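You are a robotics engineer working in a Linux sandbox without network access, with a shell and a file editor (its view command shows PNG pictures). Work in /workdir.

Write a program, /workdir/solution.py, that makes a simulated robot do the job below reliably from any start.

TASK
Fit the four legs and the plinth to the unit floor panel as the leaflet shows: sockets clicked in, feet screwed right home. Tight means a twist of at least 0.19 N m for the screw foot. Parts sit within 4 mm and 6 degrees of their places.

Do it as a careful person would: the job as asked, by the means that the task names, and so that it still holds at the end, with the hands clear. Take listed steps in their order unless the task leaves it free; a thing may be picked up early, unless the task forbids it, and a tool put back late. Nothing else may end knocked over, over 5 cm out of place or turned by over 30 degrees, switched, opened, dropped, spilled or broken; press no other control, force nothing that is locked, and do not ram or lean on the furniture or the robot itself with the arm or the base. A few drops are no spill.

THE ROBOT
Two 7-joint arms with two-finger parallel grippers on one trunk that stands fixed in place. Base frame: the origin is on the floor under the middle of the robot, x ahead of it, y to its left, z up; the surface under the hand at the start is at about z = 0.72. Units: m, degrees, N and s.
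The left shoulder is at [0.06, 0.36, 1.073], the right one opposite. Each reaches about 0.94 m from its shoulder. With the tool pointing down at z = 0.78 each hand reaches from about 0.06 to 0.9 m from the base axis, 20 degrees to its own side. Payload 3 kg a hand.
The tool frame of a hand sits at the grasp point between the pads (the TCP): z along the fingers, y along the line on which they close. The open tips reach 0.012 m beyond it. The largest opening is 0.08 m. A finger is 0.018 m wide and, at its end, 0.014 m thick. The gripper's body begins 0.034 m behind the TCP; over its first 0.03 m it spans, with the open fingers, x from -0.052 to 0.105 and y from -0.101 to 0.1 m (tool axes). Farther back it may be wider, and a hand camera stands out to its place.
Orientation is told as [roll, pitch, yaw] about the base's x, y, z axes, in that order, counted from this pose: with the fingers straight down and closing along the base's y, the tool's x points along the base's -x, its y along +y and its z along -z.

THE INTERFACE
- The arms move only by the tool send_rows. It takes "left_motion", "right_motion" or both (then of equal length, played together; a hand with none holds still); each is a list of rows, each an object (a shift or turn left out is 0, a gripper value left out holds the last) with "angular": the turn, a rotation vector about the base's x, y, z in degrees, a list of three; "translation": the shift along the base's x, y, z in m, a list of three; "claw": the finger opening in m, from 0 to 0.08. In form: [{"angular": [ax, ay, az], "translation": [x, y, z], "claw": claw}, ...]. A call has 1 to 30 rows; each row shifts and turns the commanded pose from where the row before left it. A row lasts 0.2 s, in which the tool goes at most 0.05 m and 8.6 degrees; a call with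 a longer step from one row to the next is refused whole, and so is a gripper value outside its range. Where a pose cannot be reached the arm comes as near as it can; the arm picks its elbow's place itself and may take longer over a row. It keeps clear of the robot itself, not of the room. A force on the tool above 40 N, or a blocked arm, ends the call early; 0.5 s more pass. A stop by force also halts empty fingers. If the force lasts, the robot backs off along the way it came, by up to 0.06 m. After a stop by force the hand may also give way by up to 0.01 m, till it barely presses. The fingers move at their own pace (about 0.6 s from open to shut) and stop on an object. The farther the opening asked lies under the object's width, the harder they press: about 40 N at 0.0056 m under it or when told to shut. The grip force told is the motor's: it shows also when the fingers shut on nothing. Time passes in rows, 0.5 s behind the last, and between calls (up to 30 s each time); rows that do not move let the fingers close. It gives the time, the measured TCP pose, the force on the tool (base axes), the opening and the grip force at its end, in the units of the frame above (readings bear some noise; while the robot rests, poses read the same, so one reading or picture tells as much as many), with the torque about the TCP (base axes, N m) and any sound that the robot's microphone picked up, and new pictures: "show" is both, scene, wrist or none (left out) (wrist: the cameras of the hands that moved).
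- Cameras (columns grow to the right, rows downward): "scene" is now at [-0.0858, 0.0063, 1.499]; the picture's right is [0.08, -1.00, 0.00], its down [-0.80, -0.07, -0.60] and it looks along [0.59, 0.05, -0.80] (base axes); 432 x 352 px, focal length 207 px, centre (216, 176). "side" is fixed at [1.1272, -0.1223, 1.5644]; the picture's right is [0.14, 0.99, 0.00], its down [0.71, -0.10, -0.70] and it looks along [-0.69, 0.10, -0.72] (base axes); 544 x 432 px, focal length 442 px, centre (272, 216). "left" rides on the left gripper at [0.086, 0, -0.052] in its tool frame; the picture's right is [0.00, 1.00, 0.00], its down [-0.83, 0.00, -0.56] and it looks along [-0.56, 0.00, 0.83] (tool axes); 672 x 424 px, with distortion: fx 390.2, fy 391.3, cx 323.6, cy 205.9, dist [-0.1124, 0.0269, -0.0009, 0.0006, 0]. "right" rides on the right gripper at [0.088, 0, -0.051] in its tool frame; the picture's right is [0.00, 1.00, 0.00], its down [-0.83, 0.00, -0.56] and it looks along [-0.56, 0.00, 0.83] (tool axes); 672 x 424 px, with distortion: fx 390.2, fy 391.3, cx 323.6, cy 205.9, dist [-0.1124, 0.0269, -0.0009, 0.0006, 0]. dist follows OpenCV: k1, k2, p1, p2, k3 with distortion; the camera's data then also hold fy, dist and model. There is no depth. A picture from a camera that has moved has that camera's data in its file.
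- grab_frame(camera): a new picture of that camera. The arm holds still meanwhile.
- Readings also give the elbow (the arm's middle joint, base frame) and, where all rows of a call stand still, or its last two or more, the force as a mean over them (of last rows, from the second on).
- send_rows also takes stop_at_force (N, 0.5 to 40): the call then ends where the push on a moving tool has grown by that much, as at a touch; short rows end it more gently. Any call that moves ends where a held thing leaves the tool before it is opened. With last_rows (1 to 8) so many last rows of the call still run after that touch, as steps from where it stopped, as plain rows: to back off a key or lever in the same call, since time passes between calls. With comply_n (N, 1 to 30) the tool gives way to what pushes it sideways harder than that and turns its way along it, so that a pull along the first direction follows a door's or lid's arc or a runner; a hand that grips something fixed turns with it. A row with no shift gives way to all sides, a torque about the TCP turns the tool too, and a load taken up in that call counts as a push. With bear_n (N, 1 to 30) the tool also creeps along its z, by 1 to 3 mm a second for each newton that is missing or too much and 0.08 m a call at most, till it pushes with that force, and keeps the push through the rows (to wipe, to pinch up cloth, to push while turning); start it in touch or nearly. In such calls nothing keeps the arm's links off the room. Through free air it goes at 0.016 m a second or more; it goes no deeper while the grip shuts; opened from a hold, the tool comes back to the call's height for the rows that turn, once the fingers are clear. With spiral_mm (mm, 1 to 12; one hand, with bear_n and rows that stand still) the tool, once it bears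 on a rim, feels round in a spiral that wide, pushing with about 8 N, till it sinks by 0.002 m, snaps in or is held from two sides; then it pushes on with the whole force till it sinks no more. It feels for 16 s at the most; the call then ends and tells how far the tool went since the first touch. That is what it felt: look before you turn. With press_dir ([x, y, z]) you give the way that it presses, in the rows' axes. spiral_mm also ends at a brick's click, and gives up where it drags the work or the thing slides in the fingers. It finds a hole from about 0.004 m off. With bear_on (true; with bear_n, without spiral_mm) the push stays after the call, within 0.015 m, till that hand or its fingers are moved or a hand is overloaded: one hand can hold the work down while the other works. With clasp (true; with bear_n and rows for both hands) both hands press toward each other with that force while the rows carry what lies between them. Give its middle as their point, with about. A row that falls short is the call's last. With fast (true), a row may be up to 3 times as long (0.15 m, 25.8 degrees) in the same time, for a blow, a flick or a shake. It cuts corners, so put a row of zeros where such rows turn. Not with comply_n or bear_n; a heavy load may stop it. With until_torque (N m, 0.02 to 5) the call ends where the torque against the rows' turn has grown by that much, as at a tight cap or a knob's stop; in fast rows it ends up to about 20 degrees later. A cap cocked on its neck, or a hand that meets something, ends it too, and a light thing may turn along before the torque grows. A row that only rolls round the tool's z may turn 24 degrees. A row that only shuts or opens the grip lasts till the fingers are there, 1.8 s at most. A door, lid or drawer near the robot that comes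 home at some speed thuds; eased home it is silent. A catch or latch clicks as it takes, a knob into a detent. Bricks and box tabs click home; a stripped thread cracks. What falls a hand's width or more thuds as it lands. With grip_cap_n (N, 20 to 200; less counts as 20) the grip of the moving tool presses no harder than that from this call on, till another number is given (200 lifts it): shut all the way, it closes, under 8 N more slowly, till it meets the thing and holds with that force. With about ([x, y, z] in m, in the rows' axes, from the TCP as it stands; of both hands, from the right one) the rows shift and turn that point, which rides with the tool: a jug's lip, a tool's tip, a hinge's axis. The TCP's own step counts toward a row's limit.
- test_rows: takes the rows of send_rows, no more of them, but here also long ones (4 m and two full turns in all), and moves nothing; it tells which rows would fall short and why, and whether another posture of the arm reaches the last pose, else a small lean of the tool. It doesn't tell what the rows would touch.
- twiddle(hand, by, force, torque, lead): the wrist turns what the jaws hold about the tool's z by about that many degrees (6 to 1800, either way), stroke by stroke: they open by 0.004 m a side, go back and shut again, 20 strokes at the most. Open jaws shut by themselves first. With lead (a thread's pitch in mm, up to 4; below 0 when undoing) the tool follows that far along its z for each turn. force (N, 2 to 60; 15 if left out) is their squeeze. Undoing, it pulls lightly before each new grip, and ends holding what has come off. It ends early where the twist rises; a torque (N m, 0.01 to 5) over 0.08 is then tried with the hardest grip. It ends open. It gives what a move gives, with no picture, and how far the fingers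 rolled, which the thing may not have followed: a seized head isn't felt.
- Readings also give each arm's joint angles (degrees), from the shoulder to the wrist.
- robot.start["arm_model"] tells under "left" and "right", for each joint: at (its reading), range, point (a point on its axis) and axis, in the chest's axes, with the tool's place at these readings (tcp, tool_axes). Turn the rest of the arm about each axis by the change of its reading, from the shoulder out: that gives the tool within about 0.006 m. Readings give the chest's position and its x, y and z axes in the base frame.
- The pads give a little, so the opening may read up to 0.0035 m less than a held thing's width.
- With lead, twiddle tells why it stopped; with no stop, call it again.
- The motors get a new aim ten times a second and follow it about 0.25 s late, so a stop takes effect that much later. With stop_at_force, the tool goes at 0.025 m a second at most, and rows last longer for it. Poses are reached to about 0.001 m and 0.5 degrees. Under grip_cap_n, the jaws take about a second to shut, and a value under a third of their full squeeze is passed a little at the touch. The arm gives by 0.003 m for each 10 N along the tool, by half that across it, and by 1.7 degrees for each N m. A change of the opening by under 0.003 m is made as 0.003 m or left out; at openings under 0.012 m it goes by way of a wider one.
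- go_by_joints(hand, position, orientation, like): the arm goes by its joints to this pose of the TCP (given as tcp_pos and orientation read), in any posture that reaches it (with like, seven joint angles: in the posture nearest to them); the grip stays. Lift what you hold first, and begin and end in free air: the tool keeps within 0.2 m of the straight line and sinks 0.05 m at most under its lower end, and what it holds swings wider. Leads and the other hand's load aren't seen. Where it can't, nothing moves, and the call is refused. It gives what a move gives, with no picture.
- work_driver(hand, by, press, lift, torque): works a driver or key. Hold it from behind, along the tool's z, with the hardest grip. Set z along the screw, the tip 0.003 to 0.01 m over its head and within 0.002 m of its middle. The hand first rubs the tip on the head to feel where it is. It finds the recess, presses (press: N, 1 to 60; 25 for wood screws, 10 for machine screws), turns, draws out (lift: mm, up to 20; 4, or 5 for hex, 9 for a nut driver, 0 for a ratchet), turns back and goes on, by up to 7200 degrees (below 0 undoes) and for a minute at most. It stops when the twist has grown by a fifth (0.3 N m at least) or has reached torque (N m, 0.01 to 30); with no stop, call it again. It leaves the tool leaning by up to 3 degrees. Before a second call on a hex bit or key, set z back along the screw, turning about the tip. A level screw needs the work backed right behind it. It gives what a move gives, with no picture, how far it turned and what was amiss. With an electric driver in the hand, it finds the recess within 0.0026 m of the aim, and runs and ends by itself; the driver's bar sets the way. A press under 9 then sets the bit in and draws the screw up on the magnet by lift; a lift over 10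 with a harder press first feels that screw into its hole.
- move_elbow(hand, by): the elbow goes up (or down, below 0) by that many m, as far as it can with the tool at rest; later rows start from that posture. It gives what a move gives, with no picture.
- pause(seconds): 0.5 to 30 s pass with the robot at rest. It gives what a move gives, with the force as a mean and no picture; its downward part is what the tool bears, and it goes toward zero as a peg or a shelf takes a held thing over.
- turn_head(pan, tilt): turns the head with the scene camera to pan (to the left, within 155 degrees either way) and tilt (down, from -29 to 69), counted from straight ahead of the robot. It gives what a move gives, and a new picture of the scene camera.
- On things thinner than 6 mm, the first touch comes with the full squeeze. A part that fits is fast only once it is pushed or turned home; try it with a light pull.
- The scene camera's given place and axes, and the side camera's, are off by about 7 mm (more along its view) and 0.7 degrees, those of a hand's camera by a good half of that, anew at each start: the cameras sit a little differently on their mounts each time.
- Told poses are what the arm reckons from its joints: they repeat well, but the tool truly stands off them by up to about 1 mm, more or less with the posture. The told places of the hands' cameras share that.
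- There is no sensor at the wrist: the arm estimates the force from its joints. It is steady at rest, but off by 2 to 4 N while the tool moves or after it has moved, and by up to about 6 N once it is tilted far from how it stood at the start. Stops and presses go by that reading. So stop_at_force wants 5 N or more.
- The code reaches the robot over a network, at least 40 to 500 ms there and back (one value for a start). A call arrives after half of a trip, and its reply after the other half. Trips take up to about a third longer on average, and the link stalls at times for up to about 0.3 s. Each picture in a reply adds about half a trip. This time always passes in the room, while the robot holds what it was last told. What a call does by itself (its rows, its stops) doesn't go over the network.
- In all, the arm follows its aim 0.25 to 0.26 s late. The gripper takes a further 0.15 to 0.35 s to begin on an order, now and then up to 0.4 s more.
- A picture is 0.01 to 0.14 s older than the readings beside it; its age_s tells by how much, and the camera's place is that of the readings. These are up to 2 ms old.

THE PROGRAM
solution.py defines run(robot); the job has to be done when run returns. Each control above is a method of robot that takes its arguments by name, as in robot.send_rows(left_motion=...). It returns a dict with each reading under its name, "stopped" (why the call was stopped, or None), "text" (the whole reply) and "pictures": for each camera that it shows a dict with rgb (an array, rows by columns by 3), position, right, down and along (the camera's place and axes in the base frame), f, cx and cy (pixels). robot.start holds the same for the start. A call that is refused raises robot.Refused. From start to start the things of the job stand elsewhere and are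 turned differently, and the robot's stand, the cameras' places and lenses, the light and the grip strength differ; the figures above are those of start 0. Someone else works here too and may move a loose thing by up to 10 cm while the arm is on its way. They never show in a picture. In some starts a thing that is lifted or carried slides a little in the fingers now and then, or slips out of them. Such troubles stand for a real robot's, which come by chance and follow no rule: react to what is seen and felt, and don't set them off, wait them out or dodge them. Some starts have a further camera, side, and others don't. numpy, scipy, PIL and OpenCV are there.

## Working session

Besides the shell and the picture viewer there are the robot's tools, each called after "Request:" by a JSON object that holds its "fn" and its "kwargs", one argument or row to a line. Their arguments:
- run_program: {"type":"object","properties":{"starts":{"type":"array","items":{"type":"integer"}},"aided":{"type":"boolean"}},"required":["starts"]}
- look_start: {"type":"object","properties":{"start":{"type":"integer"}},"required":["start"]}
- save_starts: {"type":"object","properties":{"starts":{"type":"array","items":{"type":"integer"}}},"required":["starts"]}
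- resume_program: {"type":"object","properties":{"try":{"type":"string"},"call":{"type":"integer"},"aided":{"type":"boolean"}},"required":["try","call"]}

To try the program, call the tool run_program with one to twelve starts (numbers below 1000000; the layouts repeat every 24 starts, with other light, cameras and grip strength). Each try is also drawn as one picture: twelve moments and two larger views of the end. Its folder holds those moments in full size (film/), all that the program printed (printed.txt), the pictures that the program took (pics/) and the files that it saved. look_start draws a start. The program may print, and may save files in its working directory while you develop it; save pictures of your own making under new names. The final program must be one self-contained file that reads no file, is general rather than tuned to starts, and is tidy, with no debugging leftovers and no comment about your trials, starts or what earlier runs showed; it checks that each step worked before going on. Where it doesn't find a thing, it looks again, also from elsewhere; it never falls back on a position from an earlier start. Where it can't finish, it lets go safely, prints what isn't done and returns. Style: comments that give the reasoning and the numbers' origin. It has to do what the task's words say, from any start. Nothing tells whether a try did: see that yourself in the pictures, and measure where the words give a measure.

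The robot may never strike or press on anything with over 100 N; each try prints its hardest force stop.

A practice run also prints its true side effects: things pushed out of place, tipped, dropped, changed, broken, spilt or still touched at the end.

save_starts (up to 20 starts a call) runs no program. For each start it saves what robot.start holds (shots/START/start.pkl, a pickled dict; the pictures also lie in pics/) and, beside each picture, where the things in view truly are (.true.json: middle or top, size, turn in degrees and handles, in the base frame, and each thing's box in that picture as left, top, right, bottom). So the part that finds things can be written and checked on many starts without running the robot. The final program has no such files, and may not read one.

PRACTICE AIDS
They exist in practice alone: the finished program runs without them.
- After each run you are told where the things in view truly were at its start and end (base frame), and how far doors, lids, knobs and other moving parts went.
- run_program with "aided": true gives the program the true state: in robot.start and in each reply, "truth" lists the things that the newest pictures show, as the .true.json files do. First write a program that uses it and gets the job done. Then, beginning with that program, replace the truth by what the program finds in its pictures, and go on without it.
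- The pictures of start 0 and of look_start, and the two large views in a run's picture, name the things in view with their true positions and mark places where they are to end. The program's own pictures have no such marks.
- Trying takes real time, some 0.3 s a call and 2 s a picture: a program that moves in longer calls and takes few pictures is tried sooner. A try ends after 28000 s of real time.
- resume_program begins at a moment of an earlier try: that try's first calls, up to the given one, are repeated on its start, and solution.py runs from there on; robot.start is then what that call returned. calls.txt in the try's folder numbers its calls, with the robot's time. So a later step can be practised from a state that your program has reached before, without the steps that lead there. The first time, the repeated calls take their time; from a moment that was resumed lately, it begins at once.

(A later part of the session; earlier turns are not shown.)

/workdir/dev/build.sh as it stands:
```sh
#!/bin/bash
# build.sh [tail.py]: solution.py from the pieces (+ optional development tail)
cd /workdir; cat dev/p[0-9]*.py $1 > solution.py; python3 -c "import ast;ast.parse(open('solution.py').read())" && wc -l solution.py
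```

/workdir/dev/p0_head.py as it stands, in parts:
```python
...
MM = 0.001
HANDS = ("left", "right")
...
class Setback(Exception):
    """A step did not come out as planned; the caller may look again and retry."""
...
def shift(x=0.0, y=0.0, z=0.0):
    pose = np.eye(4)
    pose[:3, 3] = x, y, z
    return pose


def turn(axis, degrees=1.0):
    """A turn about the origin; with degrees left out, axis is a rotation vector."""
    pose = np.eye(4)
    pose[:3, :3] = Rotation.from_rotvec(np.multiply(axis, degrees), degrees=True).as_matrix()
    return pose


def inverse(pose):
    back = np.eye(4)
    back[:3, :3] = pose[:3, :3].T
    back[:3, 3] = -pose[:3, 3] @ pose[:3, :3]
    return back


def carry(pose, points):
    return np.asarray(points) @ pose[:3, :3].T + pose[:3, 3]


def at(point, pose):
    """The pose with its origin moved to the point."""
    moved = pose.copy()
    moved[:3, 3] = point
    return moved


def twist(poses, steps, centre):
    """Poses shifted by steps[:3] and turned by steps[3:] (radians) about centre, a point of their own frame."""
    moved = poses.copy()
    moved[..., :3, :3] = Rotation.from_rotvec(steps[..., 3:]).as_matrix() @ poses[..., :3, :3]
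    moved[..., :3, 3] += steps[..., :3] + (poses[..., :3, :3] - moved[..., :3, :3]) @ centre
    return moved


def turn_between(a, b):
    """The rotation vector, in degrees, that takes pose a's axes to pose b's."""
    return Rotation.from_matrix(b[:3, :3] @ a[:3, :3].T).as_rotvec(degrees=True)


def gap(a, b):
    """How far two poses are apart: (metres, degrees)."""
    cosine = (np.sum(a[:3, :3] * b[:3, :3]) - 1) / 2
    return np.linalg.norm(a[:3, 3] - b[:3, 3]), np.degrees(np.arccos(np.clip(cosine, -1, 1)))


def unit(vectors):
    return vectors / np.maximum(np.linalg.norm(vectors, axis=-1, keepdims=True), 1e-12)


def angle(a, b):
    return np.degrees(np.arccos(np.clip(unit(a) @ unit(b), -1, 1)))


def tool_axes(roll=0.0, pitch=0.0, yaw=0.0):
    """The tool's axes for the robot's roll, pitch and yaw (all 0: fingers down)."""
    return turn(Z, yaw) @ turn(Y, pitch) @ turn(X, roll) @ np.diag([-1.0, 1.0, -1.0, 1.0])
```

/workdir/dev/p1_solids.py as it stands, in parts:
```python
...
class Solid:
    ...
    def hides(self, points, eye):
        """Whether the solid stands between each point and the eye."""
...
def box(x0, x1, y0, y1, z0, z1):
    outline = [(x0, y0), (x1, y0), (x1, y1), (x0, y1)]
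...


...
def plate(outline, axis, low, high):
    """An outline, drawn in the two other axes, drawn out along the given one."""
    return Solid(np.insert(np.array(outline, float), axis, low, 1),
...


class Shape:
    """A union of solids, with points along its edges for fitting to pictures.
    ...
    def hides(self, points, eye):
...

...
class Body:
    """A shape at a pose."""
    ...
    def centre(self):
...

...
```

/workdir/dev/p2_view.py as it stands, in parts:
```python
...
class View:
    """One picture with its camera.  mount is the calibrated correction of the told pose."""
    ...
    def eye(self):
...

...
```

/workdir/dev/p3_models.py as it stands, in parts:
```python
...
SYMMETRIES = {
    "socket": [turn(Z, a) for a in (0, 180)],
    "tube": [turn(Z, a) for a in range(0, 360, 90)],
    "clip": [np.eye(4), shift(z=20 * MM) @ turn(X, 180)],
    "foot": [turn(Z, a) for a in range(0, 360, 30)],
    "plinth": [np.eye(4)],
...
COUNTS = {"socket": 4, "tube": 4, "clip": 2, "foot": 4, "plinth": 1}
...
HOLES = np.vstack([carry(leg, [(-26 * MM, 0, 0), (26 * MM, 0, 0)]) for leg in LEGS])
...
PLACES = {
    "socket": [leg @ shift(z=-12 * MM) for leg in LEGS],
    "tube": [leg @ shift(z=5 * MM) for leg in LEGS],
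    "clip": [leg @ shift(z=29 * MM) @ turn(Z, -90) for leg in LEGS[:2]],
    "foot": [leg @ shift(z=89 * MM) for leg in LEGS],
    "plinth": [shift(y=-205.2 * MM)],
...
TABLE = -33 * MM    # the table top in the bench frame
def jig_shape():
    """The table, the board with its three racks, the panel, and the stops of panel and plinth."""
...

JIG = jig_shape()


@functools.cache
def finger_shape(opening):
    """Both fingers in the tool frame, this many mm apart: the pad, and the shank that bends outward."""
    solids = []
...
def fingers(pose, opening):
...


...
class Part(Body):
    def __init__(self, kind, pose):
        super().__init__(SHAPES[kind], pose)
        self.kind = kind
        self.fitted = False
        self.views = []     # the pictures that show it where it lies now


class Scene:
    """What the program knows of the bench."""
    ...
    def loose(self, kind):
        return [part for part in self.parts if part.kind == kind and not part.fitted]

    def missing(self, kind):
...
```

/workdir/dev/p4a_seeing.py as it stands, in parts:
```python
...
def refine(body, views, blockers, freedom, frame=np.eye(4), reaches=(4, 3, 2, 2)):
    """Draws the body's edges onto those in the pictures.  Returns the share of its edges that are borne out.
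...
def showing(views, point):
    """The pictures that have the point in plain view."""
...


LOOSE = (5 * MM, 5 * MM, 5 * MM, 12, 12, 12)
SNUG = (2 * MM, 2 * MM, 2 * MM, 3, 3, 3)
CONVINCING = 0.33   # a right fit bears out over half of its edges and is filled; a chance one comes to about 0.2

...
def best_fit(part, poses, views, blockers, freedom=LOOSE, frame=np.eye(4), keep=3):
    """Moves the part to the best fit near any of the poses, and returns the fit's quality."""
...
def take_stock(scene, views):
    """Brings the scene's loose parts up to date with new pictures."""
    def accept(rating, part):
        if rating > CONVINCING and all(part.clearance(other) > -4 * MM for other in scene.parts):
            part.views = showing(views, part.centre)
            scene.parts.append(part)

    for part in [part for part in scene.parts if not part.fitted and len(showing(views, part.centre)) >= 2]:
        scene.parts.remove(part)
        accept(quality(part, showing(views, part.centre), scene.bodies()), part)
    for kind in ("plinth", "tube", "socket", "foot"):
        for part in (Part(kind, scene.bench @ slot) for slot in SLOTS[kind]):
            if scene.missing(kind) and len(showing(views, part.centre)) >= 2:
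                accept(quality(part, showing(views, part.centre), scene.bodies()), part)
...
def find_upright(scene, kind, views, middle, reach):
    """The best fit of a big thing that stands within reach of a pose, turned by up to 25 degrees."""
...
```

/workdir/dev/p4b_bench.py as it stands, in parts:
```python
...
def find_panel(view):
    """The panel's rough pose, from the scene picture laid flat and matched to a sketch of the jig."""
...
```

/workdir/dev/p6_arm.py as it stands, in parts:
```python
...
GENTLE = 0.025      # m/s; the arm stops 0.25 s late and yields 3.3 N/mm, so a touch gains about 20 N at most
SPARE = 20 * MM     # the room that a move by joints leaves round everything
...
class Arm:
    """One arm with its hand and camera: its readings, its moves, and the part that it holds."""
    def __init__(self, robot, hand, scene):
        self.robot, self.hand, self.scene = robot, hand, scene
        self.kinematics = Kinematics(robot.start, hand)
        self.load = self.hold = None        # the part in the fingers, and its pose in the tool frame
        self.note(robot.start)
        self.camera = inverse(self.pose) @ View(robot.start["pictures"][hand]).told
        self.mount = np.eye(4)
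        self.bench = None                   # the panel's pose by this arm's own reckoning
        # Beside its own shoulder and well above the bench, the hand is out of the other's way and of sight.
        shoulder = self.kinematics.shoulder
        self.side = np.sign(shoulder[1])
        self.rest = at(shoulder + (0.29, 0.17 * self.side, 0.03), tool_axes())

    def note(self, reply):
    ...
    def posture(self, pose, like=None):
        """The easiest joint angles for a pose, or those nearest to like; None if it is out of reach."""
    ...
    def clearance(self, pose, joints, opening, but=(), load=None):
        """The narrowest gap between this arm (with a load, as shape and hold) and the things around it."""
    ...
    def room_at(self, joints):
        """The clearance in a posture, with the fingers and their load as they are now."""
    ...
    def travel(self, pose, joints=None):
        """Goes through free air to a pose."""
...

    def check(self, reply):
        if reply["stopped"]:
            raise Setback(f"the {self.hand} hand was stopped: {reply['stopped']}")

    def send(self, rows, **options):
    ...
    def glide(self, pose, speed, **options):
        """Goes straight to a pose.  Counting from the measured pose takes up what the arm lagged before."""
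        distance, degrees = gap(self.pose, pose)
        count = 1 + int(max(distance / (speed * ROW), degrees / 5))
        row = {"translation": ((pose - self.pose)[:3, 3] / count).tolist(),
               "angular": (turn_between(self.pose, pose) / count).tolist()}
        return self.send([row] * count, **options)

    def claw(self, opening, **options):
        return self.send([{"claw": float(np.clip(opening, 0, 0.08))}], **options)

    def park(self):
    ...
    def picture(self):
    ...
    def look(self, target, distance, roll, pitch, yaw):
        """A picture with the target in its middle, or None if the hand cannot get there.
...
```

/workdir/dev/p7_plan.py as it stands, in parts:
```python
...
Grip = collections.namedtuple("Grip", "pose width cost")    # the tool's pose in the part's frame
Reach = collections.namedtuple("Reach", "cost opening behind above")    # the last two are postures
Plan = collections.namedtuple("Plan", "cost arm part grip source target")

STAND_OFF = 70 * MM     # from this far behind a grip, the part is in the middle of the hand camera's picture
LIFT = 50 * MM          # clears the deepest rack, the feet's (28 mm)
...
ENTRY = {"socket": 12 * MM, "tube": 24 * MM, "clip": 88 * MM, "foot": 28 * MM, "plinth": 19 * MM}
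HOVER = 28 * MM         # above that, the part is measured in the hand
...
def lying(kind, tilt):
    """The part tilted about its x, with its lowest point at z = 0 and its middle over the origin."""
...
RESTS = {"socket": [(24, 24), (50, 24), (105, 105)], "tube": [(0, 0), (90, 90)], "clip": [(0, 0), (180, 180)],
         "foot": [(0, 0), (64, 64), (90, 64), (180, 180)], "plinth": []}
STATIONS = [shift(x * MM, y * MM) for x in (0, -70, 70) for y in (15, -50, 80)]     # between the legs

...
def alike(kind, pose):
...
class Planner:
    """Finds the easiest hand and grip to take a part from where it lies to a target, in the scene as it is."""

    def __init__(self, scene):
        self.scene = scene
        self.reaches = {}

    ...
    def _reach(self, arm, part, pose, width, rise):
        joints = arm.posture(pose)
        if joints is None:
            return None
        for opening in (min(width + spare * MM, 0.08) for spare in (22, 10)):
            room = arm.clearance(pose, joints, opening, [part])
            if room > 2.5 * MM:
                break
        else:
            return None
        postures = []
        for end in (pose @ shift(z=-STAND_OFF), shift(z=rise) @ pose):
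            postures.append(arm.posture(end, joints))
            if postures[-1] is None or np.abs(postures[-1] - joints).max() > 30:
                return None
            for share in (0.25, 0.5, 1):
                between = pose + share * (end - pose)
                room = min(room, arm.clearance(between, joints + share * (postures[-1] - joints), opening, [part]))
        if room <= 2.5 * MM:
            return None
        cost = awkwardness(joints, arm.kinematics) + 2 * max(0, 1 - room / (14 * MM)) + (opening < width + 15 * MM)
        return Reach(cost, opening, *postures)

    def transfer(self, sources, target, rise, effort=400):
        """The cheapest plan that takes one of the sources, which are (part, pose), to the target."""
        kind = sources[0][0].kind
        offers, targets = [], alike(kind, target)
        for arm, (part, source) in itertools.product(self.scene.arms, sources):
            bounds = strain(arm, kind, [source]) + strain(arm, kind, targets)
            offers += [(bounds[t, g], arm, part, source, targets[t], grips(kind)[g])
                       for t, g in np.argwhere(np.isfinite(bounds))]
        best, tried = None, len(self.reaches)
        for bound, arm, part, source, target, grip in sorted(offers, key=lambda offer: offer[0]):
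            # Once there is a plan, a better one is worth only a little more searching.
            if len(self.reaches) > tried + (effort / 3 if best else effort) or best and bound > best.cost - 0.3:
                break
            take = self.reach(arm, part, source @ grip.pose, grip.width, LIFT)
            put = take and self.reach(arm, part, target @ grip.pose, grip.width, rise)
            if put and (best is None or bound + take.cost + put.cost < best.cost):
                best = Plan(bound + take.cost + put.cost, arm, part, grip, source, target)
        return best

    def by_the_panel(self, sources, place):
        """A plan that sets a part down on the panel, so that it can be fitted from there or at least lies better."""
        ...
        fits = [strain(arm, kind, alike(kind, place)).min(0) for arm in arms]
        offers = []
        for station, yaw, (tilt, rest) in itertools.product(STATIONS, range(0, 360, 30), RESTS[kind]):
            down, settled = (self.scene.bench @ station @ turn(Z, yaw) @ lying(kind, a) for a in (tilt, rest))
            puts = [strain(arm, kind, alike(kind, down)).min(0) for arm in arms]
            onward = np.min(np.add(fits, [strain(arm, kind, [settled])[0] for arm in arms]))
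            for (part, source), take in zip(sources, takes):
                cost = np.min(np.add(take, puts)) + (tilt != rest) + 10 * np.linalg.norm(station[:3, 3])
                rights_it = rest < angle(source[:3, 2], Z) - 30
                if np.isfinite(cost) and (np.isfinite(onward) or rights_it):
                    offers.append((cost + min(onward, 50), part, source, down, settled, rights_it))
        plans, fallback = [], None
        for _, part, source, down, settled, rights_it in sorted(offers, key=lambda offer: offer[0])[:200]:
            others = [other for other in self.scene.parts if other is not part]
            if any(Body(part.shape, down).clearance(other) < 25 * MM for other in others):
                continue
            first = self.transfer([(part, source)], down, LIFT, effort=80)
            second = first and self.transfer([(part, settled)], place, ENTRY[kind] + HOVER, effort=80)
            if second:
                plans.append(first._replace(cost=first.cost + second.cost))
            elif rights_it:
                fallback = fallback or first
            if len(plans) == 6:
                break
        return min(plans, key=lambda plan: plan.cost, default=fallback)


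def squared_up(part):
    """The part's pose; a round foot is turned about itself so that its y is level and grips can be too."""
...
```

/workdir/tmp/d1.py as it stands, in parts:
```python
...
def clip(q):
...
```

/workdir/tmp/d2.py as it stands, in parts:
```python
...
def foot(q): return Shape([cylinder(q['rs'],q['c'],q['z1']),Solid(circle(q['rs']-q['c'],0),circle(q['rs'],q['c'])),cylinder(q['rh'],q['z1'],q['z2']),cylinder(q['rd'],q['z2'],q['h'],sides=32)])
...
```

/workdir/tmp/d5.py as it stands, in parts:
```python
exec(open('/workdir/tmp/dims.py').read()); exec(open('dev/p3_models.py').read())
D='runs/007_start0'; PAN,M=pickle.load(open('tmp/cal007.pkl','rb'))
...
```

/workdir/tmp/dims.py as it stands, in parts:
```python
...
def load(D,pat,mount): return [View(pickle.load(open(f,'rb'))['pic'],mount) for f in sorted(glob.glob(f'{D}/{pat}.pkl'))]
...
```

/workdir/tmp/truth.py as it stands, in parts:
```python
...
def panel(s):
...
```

```bash
cd /workdir; python3 - <<'E'
def sub(f,a,b):
    s=open(f).read(); assert s.count(a)==1,(f,a,s.count(a)); open(f,'w').write(s.replace(a,b))

# models
sub('dev/p3_models.py','''JIG = jig_shape()
''','''JIG = jig_shape()
PANEL = Shape([box(-132, 132, -230, 230, -18, 0)], [(5, 0, x, y) for x, y, _ in HOLES / MM], spacing=8 * MM)
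# Until they are seen: wherever the leaflet may stand, and the tallest parts at either end of the board.
UNSEEN = Shape([plate([(190, -33), (450, -33), (450, 235), (330, 235)], 1, -330, 330),
                box(-190, 190, -480, -245, -33, 122), box(-190, 190, 245, 510, -33, 35)], spacing=0.1)
''')
sub('dev/p3_models.py','''        self.fitted = False
        self.views = []     # the pictures that show it where it lies now
''','''        self.place = None   # once it is fitted: where, in the bench frame
''')
sub('dev/p3_models.py','''part.kind == kind and not part.fitted]
''','''part.kind == kind and part.place is None]

    def fitted(self, place):
        return next((part for part in self.parts if part.place is place), None)
''')

# seeing
sub('dev/p4a_seeing.py','''

LOOSE = (''','''

def in_sight(part, views, blockers):
    """The pictures in which over a third of the part ought to show."""
    points = carry(part.pose, part.shape.filling)
    return [view for view in showing(views, part.centre)
            if np.any([blocker.hides(points, view.eye) for blocker in blockers], 0).mean() < 2 / 3]


LOOSE = (''')
sub('dev/p4a_seeing.py','''            part.views = showing(views, part.centre)
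            scene.parts.append(part)

    for part in [part for part in scene.parts if not part.fitted and len(showing(views, part.centre)) >= 2]:
        scene.parts.remove(part)
        accept(quality(part, showing(views, part.centre), scene.bodies()), part)
''','''            scene.parts.append(part)

    for part in [part for part in scene.parts if part.place is None]:
        witnesses = in_sight(part, views, scene.bodies([part]))
        if len(witnesses) >= 2:
            scene.parts.remove(part)
            accept(quality(part, witnesses, scene.bodies()), part)
''')

# planner
sub('dev/p7_plan.py','''Plan = collections.namedtuple("Plan", "cost arm part grip source target")''',
'''Plan = collections.namedtuple("Plan", "cost arm part grip source target take put")      # two of Reach''')
sub('dev/p7_plan.py','''    def __init__(self, scene):
        self.scene = scene
        self.reaches = {}''','''    def __init__(self, scene, margin):
        self.scene, self.margin = scene, margin
        self.reaches = {}''')
sub('dev/p7_plan.py','''            if room > 2.5 * MM:''','''            if room > self.margin:''')
sub('dev/p7_plan.py','''        if room <= 2.5 * MM:''','''        if room <= self.margin:''')
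sub('dev/p7_plan.py','''arm, part, grip, source, target)
        return best''','''arm, part, grip, source, target, take, put)
        return best''')
sub('dev/p7_plan.py','''"plinth": []}
STATIONS''','''"plinth": [(0, 0)]}
STATIONS''')
sub('dev/p7_plan.py','''                rights_it = rest < angle(source[:3, 2], Z) - 30
                if np.isfinite(cost) and (np.isfinite(onward) or rights_it):
                    offers.append((cost + min(onward, 50), part, source, down, settled, rights_it))
''','''                # Even if it cannot be fitted from there, it helps to right a part or to get it into the open.
                righted = angle(source[:3, 2], Z) - rest
                helps = righted > 30 or gap(source, self.scene.bench)[0] > 0.2
                if np.isfinite(cost) and (np.isfinite(onward) or helps):
                    offers.append((cost + min(onward, 50 - righted / 10), part, source, down, settled, helps))
''')
sub('dev/p7_plan.py','''settled, rights_it in sorted''','''settled, helps in sorted''')
sub('dev/p7_plan.py','''            elif rights_it:''','''            elif helps:''')

# arm
sub('dev/p6_arm.py','''    def claw(self, opening, **options):
        return self.send([{"claw": float(np.clip(opening, 0, 0.08))}], **options)
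''','''    def feel(self, pose, speed=GENTLE, force=10):
        """Goes straight toward a pose, but stops at a touch.  Returns whether it got there."""
        stopped = self.glide(pose, speed, stop_at_force=force)["stopped"]
        self.check_load()
        return not stopped

    def settle(self, pose):
        """Goes to a pose nearby, and takes up the millimetre or so by which the joints stick."""
        for _ in range(3):
            if not self.feel(pose) or gap(self.pose, pose)[0] < 0.35 * MM:
                break

    def claw(self, opening, **options):
        return self.send([{"claw": float(np.clip(opening, 0, 0.08))}], **options)

    def check_load(self):
        if self.load and self.opening < self.width - 5 * MM:
            raise Setback(f"the {self.load.kind} slipped out of the {self.hand} hand")
''')
sub('dev/p6_arm.py','''        self.load = self.hold = None        # the part in the fingers, and its pose in the tool frame
''','''        self.load = self.hold = None        # the part in the fingers, and its pose in the tool frame
        self.width = 0.0                    # the opening with which it was taken
''')
sub('dev/p6_arm.py','''    def check(self, reply):
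        if reply["stopped"]:''','''    def check(self, reply):
        self.check_load()
        if reply["stopped"]:''')
E
cat > dev/p8_job.py <<'E'
# ---------------------------------------------------------------- looking

# A look is (x, y, distance, roll, pitch, yaw), with its target in the bench frame.  These are the left
# hand's; the right hand's are their mirror images.  The calibration needs the holes from many sides.
CALIBRATION = [(-0.02, 0.05, 0.33, 0, 25, 0), (-0.02, 0.13, 0.28, 0, -5, 0), (-0.02, 0, 0.3, 0, 15, 70),
               (-0.02, 0.13, 0.24, 0, 25, 100), (-0.02, 0, 0.3, 0, 15, -70), (-0.02, 0.12, 0.24, 20, 15, -20),
               (-0.02, -0.1, 0.26, -20, 10, 20)]
# The survey of one end of the board, as (x, pitch, yaw): parts hide behind each other, so it goes all round.
SURVEY = [(-0.07, 10, 75), (0.15, 10, 75), (0.2, 15, 0), (0, 34, 0), (-0.08, 5, 0), (-0.07, 10, -75),
          (0.15, 10, -75), (-0.05, 10, -150)]
ENDS = {"left": 0.385, "right": -0.325}     # y of the middles of the ends, where the parts are laid out


class Lookout:
    """Keeps the scene up to date by looking."""

    def __init__(self, robot, scene):
        self.robot, self.scene = robot, scene

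    def make_way_for(self, arm):
        for other in self.scene.arms:
            if other is not arm:
                other.park()

    def get_bearings(self):
        """Finds the panel, calibrates both hand cameras on it, and finds the parts and the leaflet."""
        scene = self.scene
        for arm in scene.arms:
            arm.park()
        for pan, tilt in ((8, 50), (-20, 45), (35, 45), (8, 30), (8, 68)):
            scene.bench = find_panel(View(self.robot.turn_head(pan=pan, tilt=tilt)["pictures"]["scene"]))
            if scene.bench is not None:
                break
        else:
            raise Setback("the panel is not to be seen")
        views = []
        for arm in scene.arms:
            scene.fixtures = [Body(JIG, scene.bench), Body(UNSEEN, scene.bench)]
            self.calibrate(arm)
            scene.bench = arm.bench
            views += self.sweep(arm, ENDS[arm.hand])
        scene.fixtures = [Body(JIG, scene.bench)]
        take_stock(scene, views)
        rating, leaflet = find_upright(scene, "leaflet", views, scene.bench @ shift(0.235, -0.03, TABLE), 0.1)
        scene.fixtures.append(leaflet if rating > CONVINCING else Body(Shape(UNSEEN.solids[:1]), scene.bench))

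    def calibrate(self, arm):
        self.make_way_for(arm)
        views = []
        for farther, swivel in ((0, 0), (0.04, 30), (0.08, -30)):
            views += [arm.look(carry(self.scene.bench, (x, y * arm.side, 0)), distance + farther, roll * arm.side,
                               pitch, yaw * arm.side + swivel) for x, y, distance, roll, pitch, yaw in CALIBRATION]
            found = calibrate([view for view in views if view], self.scene.bench)
            if found:
                arm.mount, arm.bench = found
                return
        raise Setback(f"the {arm.hand} hand's camera does not make out the panel's holes")

    def sweep(self, arm, y, swivel=0):
        """Pictures of a strip across the bench."""
        self.make_way_for(arm)
        views = [arm.look(carry(self.scene.bench, (x, y, 0)), 0.36, 0, pitch, yaw * arm.side + swivel)
                 for x, pitch, yaw in SURVEY]
        return [view for view in views if view]

    def survey(self, kind, swivel):
        """Goes over the bench strip by strip, till all parts of a kind are accounted for."""
        left, right = self.scene.arms
        strips = [(left, 0.1), (left, ENDS["left"]), (right, -0.12), (right, ENDS["right"]), (right, -0.55)]
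        views = []
        for arm, y in strips if kind in ("socket", "clip") else strips[::-1]:
            views += self.sweep(arm, y, swivel)
            take_stock(self.scene, views)
            if not self.scene.missing(kind):
                return

    def look_round(self, point):
        """Looks at the things about a point from all sides."""
        arm = min(self.scene.arms, key=lambda arm: np.linalg.norm(point - arm.kinematics.shoulder))
        self.make_way_for(arm)
        views = [arm.look(point, 0.3, 0, pitch, yaw * arm.side)
                 for pitch, yaw in ((10, 80), (30, 0), (0, 0), (10, -70), (10, -140))]
        take_stock(self.scene, [view for view in views if view])


# --------------------------------------------------------------- handling

CLOSE_UP = (10, 6, 4, 3, 2, 2)      # pixels to search for an edge; a pixel is 0.3 to 0.4 mm there
IN_HAND = (3 * MM, 0.5 * MM, 3 * MM, 2, 6, 3)       # the pads centre a part and leave it free to slide between them
ON_PANEL = (1.5 * MM, 1.5 * MM, 0.4 * MM, 0.4, 0.4, 0.5)
# How far above its place a part stands once it is let in: on its pegs' barbs, or at the start of its thread.
STANDS = {"socket": 6 * MM, "tube": 0.0, "clip": 0.0, "foot": 9 * MM, "plinth": 0.0}
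# The fits have about a millimetre of play, so tries lie that far apart: (x and y in mm, turn in degrees).
PECKS = [(0, 0, 0)] + [(radius * np.cos(around), radius * np.sin(around), 1.5 * np.cos(3 * around))
                       for radius, count in ((1.1, 6), (2.2, 10)) for around in np.arange(count) * 2 * np.pi / count]


def upright(pose):
    """The pose stood straight, if it leans by no more than a fit's error."""
    up = pose[:3, 2] * np.sign(pose[2, 2])
    return at(pose[:3, 3], turn(unit(np.cross(up, Z)), angle(up, Z)) @ pose) if angle(up, Z) < 2.5 else pose


class Fitter:
    """The things that a hand does with a part."""

    def __init__(self, scene, lookout):
        self.scene, self.lookout = scene, lookout

    def come_to(self, arm, part, grip, reach):
        """Brings the open fingers round a part, after a last look at it from close by."""
        self.lookout.make_way_for(arm)
        arm.claw(reach.opening)
        arm.travel(part.pose @ grip.pose @ shift(z=-STAND_OFF), reach.behind)
        seen = Part(part.kind, part.pose)
        rating = quality(seen, [arm.picture()], self.scene.bodies([part]), reaches=CLOSE_UP)
        if rating < CONVINCING or np.linalg.norm(seen.centre - part.centre) > 6 * MM:
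            raise Setback(f"the {part.kind} is not where it was")
        part.pose = upright(seen.pose)
        part.pose = shift(*(seen.centre - part.centre)) @ part.pose
        pose = part.pose @ grip.pose
        if not (arm.feel(pose @ shift(z=-0.6 * STAND_OFF)) and arm.feel(pose @ shift(z=-4 * MM), force=8)):
            raise Setback(f"something is in the way of the {part.kind}")
        arm.settle(pose)

    def take(self, plan):
        arm, part = plan.arm, plan.part
        part.pose = plan.source
        self.come_to(arm, part, plan.grip, plan.take)
        arm.claw(0, grip_cap_n=200)
        if abs(arm.opening - plan.grip.width) > 4 * MM:
            raise Setback(f"the fingers missed the {part.kind}")
        arm.load, arm.hold, arm.width = part, inverse(plan.grip.pose), arm.opening
        if not arm.feel(shift(z=LIFT) @ arm.pose, force=20):
            raise Setback(f"the {part.kind} is caught")

    def measure(self, arm):
        """Finds out how the load sits in the fingers.  Returns the picture."""
        view, seen = arm.picture(), Part(arm.load.kind, arm.load.pose)
        blockers = self.scene.bodies([arm.load])
        rating = quality(seen, [view], blockers, IN_HAND, arm.pose, reaches=CLOSE_UP)
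        if rating < 1.5 * CONVINCING:
            slid = [twist(arm.load.pose, np.r_[carry(at(0, arm.pose), (x, 0, z)), np.radians(lean) * arm.pose[:3, 1]],
                          carry(inverse(arm.hold), np.zeros(3)))
                    for x, z, lean in itertools.product((-6 * MM, 0, 6 * MM), (-4 * MM, 0, 6 * MM), range(-30, 31, 10))]
            other = Part(seen.kind, seen.pose)
            rating, seen = max((rating, seen), (best_fit(other, slid, [view], blockers, IN_HAND, arm.pose, 6), other),
                               key=lambda fit: fit[0])
        if rating < CONVINCING / 2:
            raise Setback(f"the {seen.kind} is not seen in the hand")
        arm.load.pose, arm.hold = seen.pose, inverse(arm.pose) @ seen.pose
        return view

    def sight(self, arm, view, kind, place):
        """Where a place is by the picture, which also shows the load: the camera's own errors then cancel."""
        under = [part for part in self.scene.parts if part.place is not None and part.kind in ("socket", "tube")
                 and np.linalg.norm((part.place - place)[:2, 3]) < MM]
        host = max(under, key=lambda part: part.place[2, 3], default=None)
        origin = host.place if host else np.eye(4)
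        mark = Body(host.shape if host else PANEL, arm.bench @ origin)
        refine(mark, [view], self.scene.bodies([host])[1:], ON_PANEL, reaches=CLOSE_UP)
        # What counts is where the part has to enter.
        entry = carry(place, ENTRY[kind] * Z)
        return shift(*(carry(mark.pose @ inverse(origin), entry) - carry(arm.bench, entry))) @ arm.bench @ place

    def let_in(self, arm, target, pecks):
        """Lowers the load into its place; where it stands on a rim, tries again a little to the side."""
        kind = arm.load.kind
        height = ENTRY[kind]
        for x, y, degrees in pecks:
            aim = shift(x * MM, y * MM) @ target @ turn(Z, degrees) @ inverse(arm.hold)
            arm.settle(shift(z=height + 3 * MM) @ aim)
            arm.feel(shift(z=STANDS[kind] - 2 * MM) @ aim, 0.006, 7)
            height = (arm.load.pose - target)[2, 3]
            if height < STANDS[kind] + 3 * MM:
                return True
            arm.feel(shift(z=3 * MM) @ arm.pose)
        return False

    def install(self, plan, place):
        """Carries the load to its place and puts it in."""
        arm, kind = plan.arm, plan.part.kind
        same = inverse(self.scene.bench @ place) @ plan.target      # which of the part's like turns was chosen
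        hover = shift(z=ENTRY[kind] + HOVER)
        arm.travel(hover @ plan.target @ plan.grip.pose, plan.put.above)
        for pecks in (PECKS[:1], PECKS[:7], PECKS):
            view = self.measure(arm)
            target = self.sight(arm, view, kind, place) @ same
            if gap(arm.load.pose, hover @ target)[1] > 4:
                self.line_up(arm, hover @ target)
                target = self.sight(arm, self.measure(arm), kind, place) @ same
            if self.let_in(arm, target, pecks):
                return target
            arm.feel(hover @ target @ inverse(arm.hold))
        raise Setback(f"the {kind} does not go in")

    def line_up(self, arm, pose):
        """Brings the load to a pose nearby, if the way it now sits in the fingers allows."""
        tool = pose @ inverse(arm.hold)
        joints = arm.posture(tool, arm.joints)
        if joints is None or arm.clearance(tool, joints, arm.opening, [arm.load]) < 0 or not arm.feel(tool):
            raise Setback(f"the {arm.load.kind} sits askew in the hand")

    def click(self, arm):
        """Presses a socket home: with 30 N, and if that is not enough, with nearly what the robot allows."""
        heard = arm.send([{}] * 10, bear_n=30, press_dir=[0, 0, -1])["text"]
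        if "snap" not in heard:
            for _ in range(8):
                reply = arm.send([{"translation": [0, 0, -MM]}])
                heard += reply["text"]
                if "snap" in heard or reply["stopped"]:
                    break
        arm.send([{}] * 6, bear_n=3, press_dir=[0, 0, -1])
        return "snap" in heard

    def let_go(self, arm, opening):
        """Opens the fingers and draws them back the way they came."""
        arm.load = None
        arm.claw(opening)
        if not arm.feel(arm.pose @ shift(z=-STAND_OFF)):
            raise Setback(f"the {arm.hand} hand is caught")

    def set_down(self, arm, target, reach):
        """Carries the load to a free spot and leaves it there."""
        part = arm.load
        arm.travel(shift(z=LIFT) @ target @ inverse(arm.hold), reach.above)
        self.measure(arm)
        lowest = carry(part.pose, part.shape.corners)[:, 2].min() - arm.bench[2, 3]
        if arm.feel(shift(z=5 * MM - lowest) @ arm.pose):
            arm.feel(shift(z=-8 * MM) @ arm.pose, 0.006, 6)
        self.let_go(arm, reach.opening)
        self.lookout.look_round(part.centre)

    def put_away(self, arm):
        """Sets the load down on the panel in any way that the present grip allows."""
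        part, planner = arm.load, Planner(self.scene, MM)
        arm.feel(shift(z=max(0, arm.bench[2, 3] + 0.17 - part.centre[2])) @ arm.pose, force=20)
        spots = [self.scene.bench @ station @ turn(Z, yaw) @ lying(part.kind, tilt) @ same
                 for station in STATIONS for yaw in range(0, 360, 30) for tilt, _ in RESTS[part.kind]
                 for same in SYMMETRIES[part.kind]]
        for spot in sorted(spots, key=lambda spot: angle((spot @ inverse(arm.hold))[:3, 2], -Z) // 10)[:600]:
            if is_vacant(self.scene, part, spot):
                reach = planner.reach(arm, part, spot @ inverse(arm.hold), arm.width, LIFT)
                if reach:
                    return self.set_down(arm, spot, reach)
        raise Setback(f"there is nowhere to put the {part.kind}")

    # -- screwing

    def stroke_choices(self, foot):
        """Ways to turn a foot, as (degrees a stroke, arm, first grip, reach), the longest strokes first.

        With the fingers straight down, the last joint does all the turning.  Where that is out of reach,
        the hand leans toward its shoulder and swings round the leg, in shorter strokes.
        """
        planner, choices = Planner(self.scene, 2.5 * MM), []
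        for lean in (0, 12, 24, 36):
            for arm, sign in itertools.product(self.scene.arms, {np.sign(lean), -np.sign(lean)}):
                ring = [turn(Z, -about) @ at(FOOT_GRIP * Z, tool_axes(pitch=sign * lean)) for about in range(0, 360, 15)]
                postures = [arm.posture(foot.pose @ pose) for pose in ring]
                postures = [q if q is not None and arm.clearance(foot.pose @ pose, q, 0.07, [foot]) > 4 * MM else None
                            for pose, q in zip(ring, postures)]
                smooth = [a is not None and b is not None and np.abs(a - b).max() < 35
                          for a, b in zip(postures, postures[1:] + postures[:1])]
                length, first = max((sum(itertools.takewhile(bool, smooth[k:] + smooth[:k])), k) for k in range(24))
                first = (first + 1) % 24    # a step is left spare at either end
                reach = length > 4 and planner.reach(arm, foot, foot.pose @ ring[first], 55 * MM, 0.0)
                if reach:
                    choices.append((min(15 * (length - 2), 270), arm, Grip(ring[first], 55 * MM, 0), reach))
            if any(choice[0] >= 120 for choice in choices):
                break
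        return sorted(choices, key=lambda choice: (-choice[0], choice[3].cost))

    def screw(self, foot):
        """Turns a foot in till it is tight."""
        choices = self.stroke_choices(foot)
        if not choices:
            raise Setback("no hand can turn the foot")
        stroke, arm, grip, reach = choices[0]
        self.come_to(arm, foot, grip, reach)
        row = {"angular": [0, 0, -15], "translation": [0, 0, -PITCH * 15 / 360]}
        back = {name: np.negative(step).tolist() for name, step in row.items()}
        start = arm.pose
        count = stroke // 15
        while count > 2 and "fall short" in arm.robot.test_rows(**{f"{arm.hand}_motion": [row] * count})["text"]:
            count -= 1
        for _ in range(1 + 1800 // (15 * count)):
            # A light grip is the torque limiter: at 20 N the pads slip at 0.4 to 0.9 N m.
            arm.claw(0, grip_cap_n=20)
            if abs(arm.opening - grip.width) > 4 * MM:
                raise Setback("the fingers missed the foot")
            reply = arm.send([row] * count, fast=True, until_torque=0.45)
            if (reply["stopped"] or reply[f"{arm.hand}_torque"][2] > 0.35) and self.tighten(arm):
                return self.let_go(arm, reach.opening) or arm
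            arm.claw(grip.width + 12 * MM)
            turned = -turn_between(start, arm.pose)[2] % 360
            arm.check(arm.send([back] * (round(turned / 15) % 24), fast=True))
            arm.settle(start)
        raise Setback("the foot does not come tight")

    def tighten(self, arm):
        """Turns on by single degrees till the twist reads 0.6 N m: three times what is asked, as it reads 0.15 off."""
        arm.claw(0, grip_cap_n=200)
        for _ in range(25):
            if arm.send([{"angular": [0, 0, -1]}])[f"{arm.hand}_torque"][2] > 0.6:
                return True
        return False


PITCH = 3 * MM          # of the feet's thread
FOOT_GRIP = 46 * MM


# ---------------------------------------------------------------- the job

def is_vacant(scene, part, pose):
    return all(Body(part.shape, pose).clearance(other) >= 25 * MM for other in scene.parts if other is not part)


def lies_at(part, pose, rise=0.0):
    """Whether a part is at a pose, or up to rise above it, with a margin inside the task's 4 mm and 6 degrees."""
    for same in alike(part.kind, pose):
        x, y, z = carry(part.pose, part.shape.centre) - carry(same, part.shape.centre)
        askew = angle(part.pose[:3, 2], same[:3, 2]) if part.kind == "foot" else gap(part.pose, same)[1]
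        if np.hypot(x, y) < 3.5 * MM and -3 * MM < z < rise + 3 * MM and askew < 5:
            return True
    return False


class Job:
    def __init__(self, robot):
        self.scene = Scene()
        self.scene.arms = [Arm(robot, hand, self.scene) for hand in HANDS]
        self.lookout = Lookout(robot, self.scene)
        self.fitter = Fitter(self.scene, self.lookout)

    def choose(self, kind, place):
        """A plan for one of the loose parts, and whether it ends at the place or only on the panel."""
        sources = [(part, squared_up(part)) for part in self.scene.loose(kind)]
        target = self.scene.bench @ place
        for margin in (2.5 * MM, 0.5 * MM, -MM) if sources else ():
            planner = Planner(self.scene, margin)
            plan = planner.transfer(sources, target, ENTRY[kind] + HOVER)
            if plan:
                return plan, True
            plan = planner.by_the_panel(sources, target)
            if plan:
                return plan, False
        return None, False

    def attempt(self, kind, place, number):
        """One try at getting a part to a place, or at least a step nearer."""
        scene, fitter = self.scene, self.fitter
        part = next((part for part in scene.loose(kind)
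                     if lies_at(part, scene.bench @ place, STANDS[kind] * (kind == "foot"))), None)
        if not part:
            plan, direct = self.choose(kind, place)
            if not plan:
                return self.lookout.survey(kind, 25 * number)
            arm, part = plan.arm, plan.part
            self.busy = part
            fitter.take(plan)
            if not direct:
                return fitter.set_down(arm, plan.target, plan.put)
            target = fitter.install(plan, place)
            if kind == "socket" and not fitter.click(arm):
                raise Setback("the socket did not click")
            fitter.let_go(arm, plan.put.opening)
            part.pose = target @ shift(z=STANDS[kind] * (kind == "foot"))
            rating = quality(part, [arm.picture()], scene.bodies([part]), reaches=CLOSE_UP)
            if rating < CONVINCING or not lies_at(part, target, STANDS[kind] * (kind == "foot")):
                raise Setback(f"the {kind} does not seem to be in its place")
        self.busy = part
        if kind == "foot":
            part.pose = squared_up(part)
            fitter.screw(part)
        part.place, part.pose = place, scene.bench @ place

    def recover(self):
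        """Frees the hands after a setback, and looks at what has become of the part."""
        for arm in self.scene.arms:
            if arm.load and arm.opening > arm.width - 5 * MM:
                return self.fitter.put_away(arm)
            if arm.load or arm.room_at(arm.joints) < SPARE:
                self.fitter.let_go(arm, arm.opening + 12 * MM)
        self.lookout.look_round(self.busy.centre)

    def fit(self, kind, place):
        for number in range(10):
            try:
                self.attempt(kind, place, number)
            except Setback as setback:
                print(f"Trying again: {setback}.")
                self.recover()
            if self.scene.fitted(place):
                return
        raise Setback(f"no {kind} could be fitted")

    def work(self):
        for kind, places in PLACES.items():
            # Tubes and feet lie at the front, so the rear legs get theirs first.
            for place in places[2:] + places[:2] if kind in ("tube", "foot") else places:
                if not self.scene.fitted(place):
                    self.fit(kind, place)


def run(robot):
    job = Job(robot)
    try:
        job.lookout.get_bearings()
        job.work()
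    except Setback as setback:
        print(f"Stopping: {setback}.")
    for arm in job.scene.arms:
        arm.park()
E
python3 - <<'E'
def sub(f,a,b):
    s=open(f).read(); assert s.count(a)==1,(f,a,s.count(a)); open(f,'w').write(s.replace(a,b))
sub('/workdir/dev/p7_plan.py','''            others = [other for other in self.scene.parts if other is not part]
            if any(Body(part.shape, down).clearance(other) < 25 * MM for other in others):
                continue''','''            if not is_vacant(self.scene, part, down):
                continue''')
E
cat > dev/tail_dev.py <<'E'


# ======== development tail
import pickle,time,os,sys,traceback,json
np.set_printoptions(precision=1,suppress=True,linewidth=200)
CFG=json.load(open('/workdir/dev/cfg.json'))
class Spy:
    def __init__(s,robot,start,n=0):
        s.r=robot; s.Refused=robot.Refused; s.start=start; s.n=n; s.truth=[]; s.t=0; s.f=open('log.txt','w',buffering=1); s.t0=time.time(); s.pic=None
    def log(s,*a): print('%4d %4.0fs'%(s.n,s.t),*a,file=s.f)
    def __getattr__(s,k):
        def call(**kw):
            s.n+=1
            try: r=getattr(s.r,k)(**kw)
            except s.Refused as e: s.log('REFUSED',k,str(e)[:300]); raise
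            s.t=r.get('t',s.t)
            if k=='grab_frame': s.truth=r.get('truth') or []; s.pic=r['pictures'][kw['camera']]
            h=[l for l in r['text'].split('\n') if 'heard' in l]
            if r.get('stopped') or h: s.log('    .',k,(r.get('stopped') or '')[:110],h or '')
            if k=='test_rows' and 'every row' not in r['text']: s.log('    . test',r['text'][:200])
            return r
        return call
def err(part):
    c=[t for t in SPY.truth if part.kind in t['name'].split() and not(part.kind=='plinth' and 'clip' in t['name'])]
    if not c: return ''
    t=min(c,key=lambda t:np.linalg.norm(np.array(t['centre'])-part.centre))
    return 'err%s tilt %.0f/%s'%((part.centre-t['centre'])*1000,angle(part.pose[:3,2],Z),t['tilt'])
def wrap(cls,name,after=None,before=None):
    f=getattr(cls,name)
    def g(*a,**k):
        if before: before(*a,**k)
        r=f(*a,**k)
        if after: after(r,*a,**k)
        return r
    setattr(cls,name,g)
def dump_view(tag,view,bodies,arm=None):
    if CFG.get('views'):
        pickle.dump(dict(pic=SPY.pic,pose=view.pose,told=view.told,fingers=view.fingers.pose,opening=max(view.fingers.shape.solids[3].corners[:,1].min()*2,0),
            bodies=[(b.kind,b.pose) for b in bodies],others=[(b.kind,b.pose) for b in JOB.scene.parts],bench=JOB.scene.bench,truth=SPY.truth),open('v%04d_%s.pkl'%(SPY.n,tag),'wb'))
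_quality=quality; _depth=[0]
def quality(part,views,blockers,*a,**k):
    before=part.pose; r=_quality(part,views,blockers,*a,**k)
    if k.get('reaches')==CLOSE_UP:
        who=sys._getframe(1).f_code.co_name
        SPY.log('  ',who,part.kind,'q%.2f'%r,'moved',(part.centre-carry(before,part.shape.centre))*1000,turn_between(before,part.pose),err(part)); dump_view(who,views[0],[part,Part(part.kind,before)])
    return r
def state(job):
    sc=job.scene
    return dict(n=SPY.n,start={k:v for k,v in SPY.start.items()},bench=sc.bench,leaflet=sc.fixtures[1].pose,
        parts=[(p.kind,p.pose,None if p.place is None else [i for i,q in enumerate(PLACES[p.kind]) if q is p.place][0]) for p in sc.parts],arms=[(a.mount,a.bench) for a in sc.arms])
def before_fit(job,kind,place):
    i=[i for i,q in enumerate(PLACES[kind]) if q is place][0]
    SPY.log('== FIT',kind,i,'real %.0f'%(time.time()-SPY.t0)); pickle.dump(state(job),open('state_%s%d.pkl'%(kind,i),'wb'))
    if CFG.get('stop')==kind: raise Setback('dev stop')
wrap(Job,'fit',before=before_fit)
def after_choose(r,job,kind,place):
    p,d=r
    SPY.log('  plan',*(['none'] if not p else [p.arm.hand,'direct' if d else 'VIA','from',carry(inverse(job.scene.bench),p.part.centre)*1000,'tilt %.0f'%angle(p.source[:3,2],Z),
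        'tool %.0f/%.0f'%tuple(angle((q@p.grip.pose)[:3,2],-Z) for q in(p.source,p.target)),'c%.1f'%p.cost,'w%.0f'%(p.grip.width*1000)]))
wrap(Job,'choose',after_choose)
wrap(Fitter,'sight',lambda r,f,arm,view,kind,place:SPY.log('   sight',(r-arm.bench@place)[:3,3]*1000,'hold',arm.hold[:3,3]*1000))
wrap(Fitter,'take',lambda r,f,plan:SPY.log('   taken w%.1f'%(plan.arm.opening*1000)))
def after_feel(r,arm,pose,speed=GENTLE,force=10):
    if speed<0.01: SPY.log('   lowered',r,(arm.pose-pose)[:3,3]*1000,turn_between(pose,arm.pose))
wrap(Arm,'feel',after_feel)
wrap(Arm,'settle',lambda r,arm,pose:SPY.log('   settled',(arm.pose-pose)[:3,3]*1000,turn_between(pose,arm.pose)))
wrap(Fitter,'click',lambda r,f,arm:SPY.log('   click',r))
wrap(Fitter,'tighten',lambda r,f,arm:SPY.log('   tighten',r))
wrap(Fitter,'stroke_choices',lambda r,f,foot:SPY.log('   strokes',[(c[0],c[1].hand,round(angle(c[2].pose[:3,2],-Z))) for c in r]))
for _n in('survey','look_round','get_bearings'):
    wrap(Lookout,_n,lambda r,l,*a,_n=_n:SPY.log('  ',_n,'missing',{k:l.scene.missing(k) for k in COUNTS if l.scene.missing(k)}))
_print=print
def print(*a,**k):
    if 'file' not in k: SPY.log('!!',*a)
    _print(*a,**k)
_run=run
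def run(robot):
    global SPY,JOB
    st=None
    if 'arm_model' not in robot.start or CFG.get('resume'): st=pickle.load(open('/workdir/'+CFG['resume'],'rb'))
    SPY=Spy(robot,st['start'] if st else robot.start,st['n'] if st else 0)
    def remember(r,job,_): 
        global JOB; JOB=job
    wrap(Job,'__init__',remember)
    if st:
        def restore(l):
            sc=l.scene; sc.bench=st['bench']; sc.fixtures=[Body(JIG,sc.bench),Part('leaflet',st['leaflet'])]
            for k,pose,i in st['parts']:
                p=Part(k,pose); p.place=None if i is None else PLACES[k][i]; sc.parts.append(p)
            for a,(m,b) in zip(sc.arms,st['arms']): a.mount,a.bench=m,b; a.note(robot.start)
        Lookout.get_bearings=restore
    try: _run(SPY)
    except Exception: SPY.log(traceback.format_exc()); _print(traceback.format_exc()[-500:])
    _print('fitted',sum(p.place is not None for p in JOB.scene.parts),'calls',SPY.n,'t',round(SPY.t),'real',round(time.time()-SPY.t0),'cpu',round(time.process_time()))
E
echo '{"views":1,"stop":"tube"}' > dev/cfg.json; dev/build.sh dev/tail_dev.py
```

```text
1828 solution.py
```

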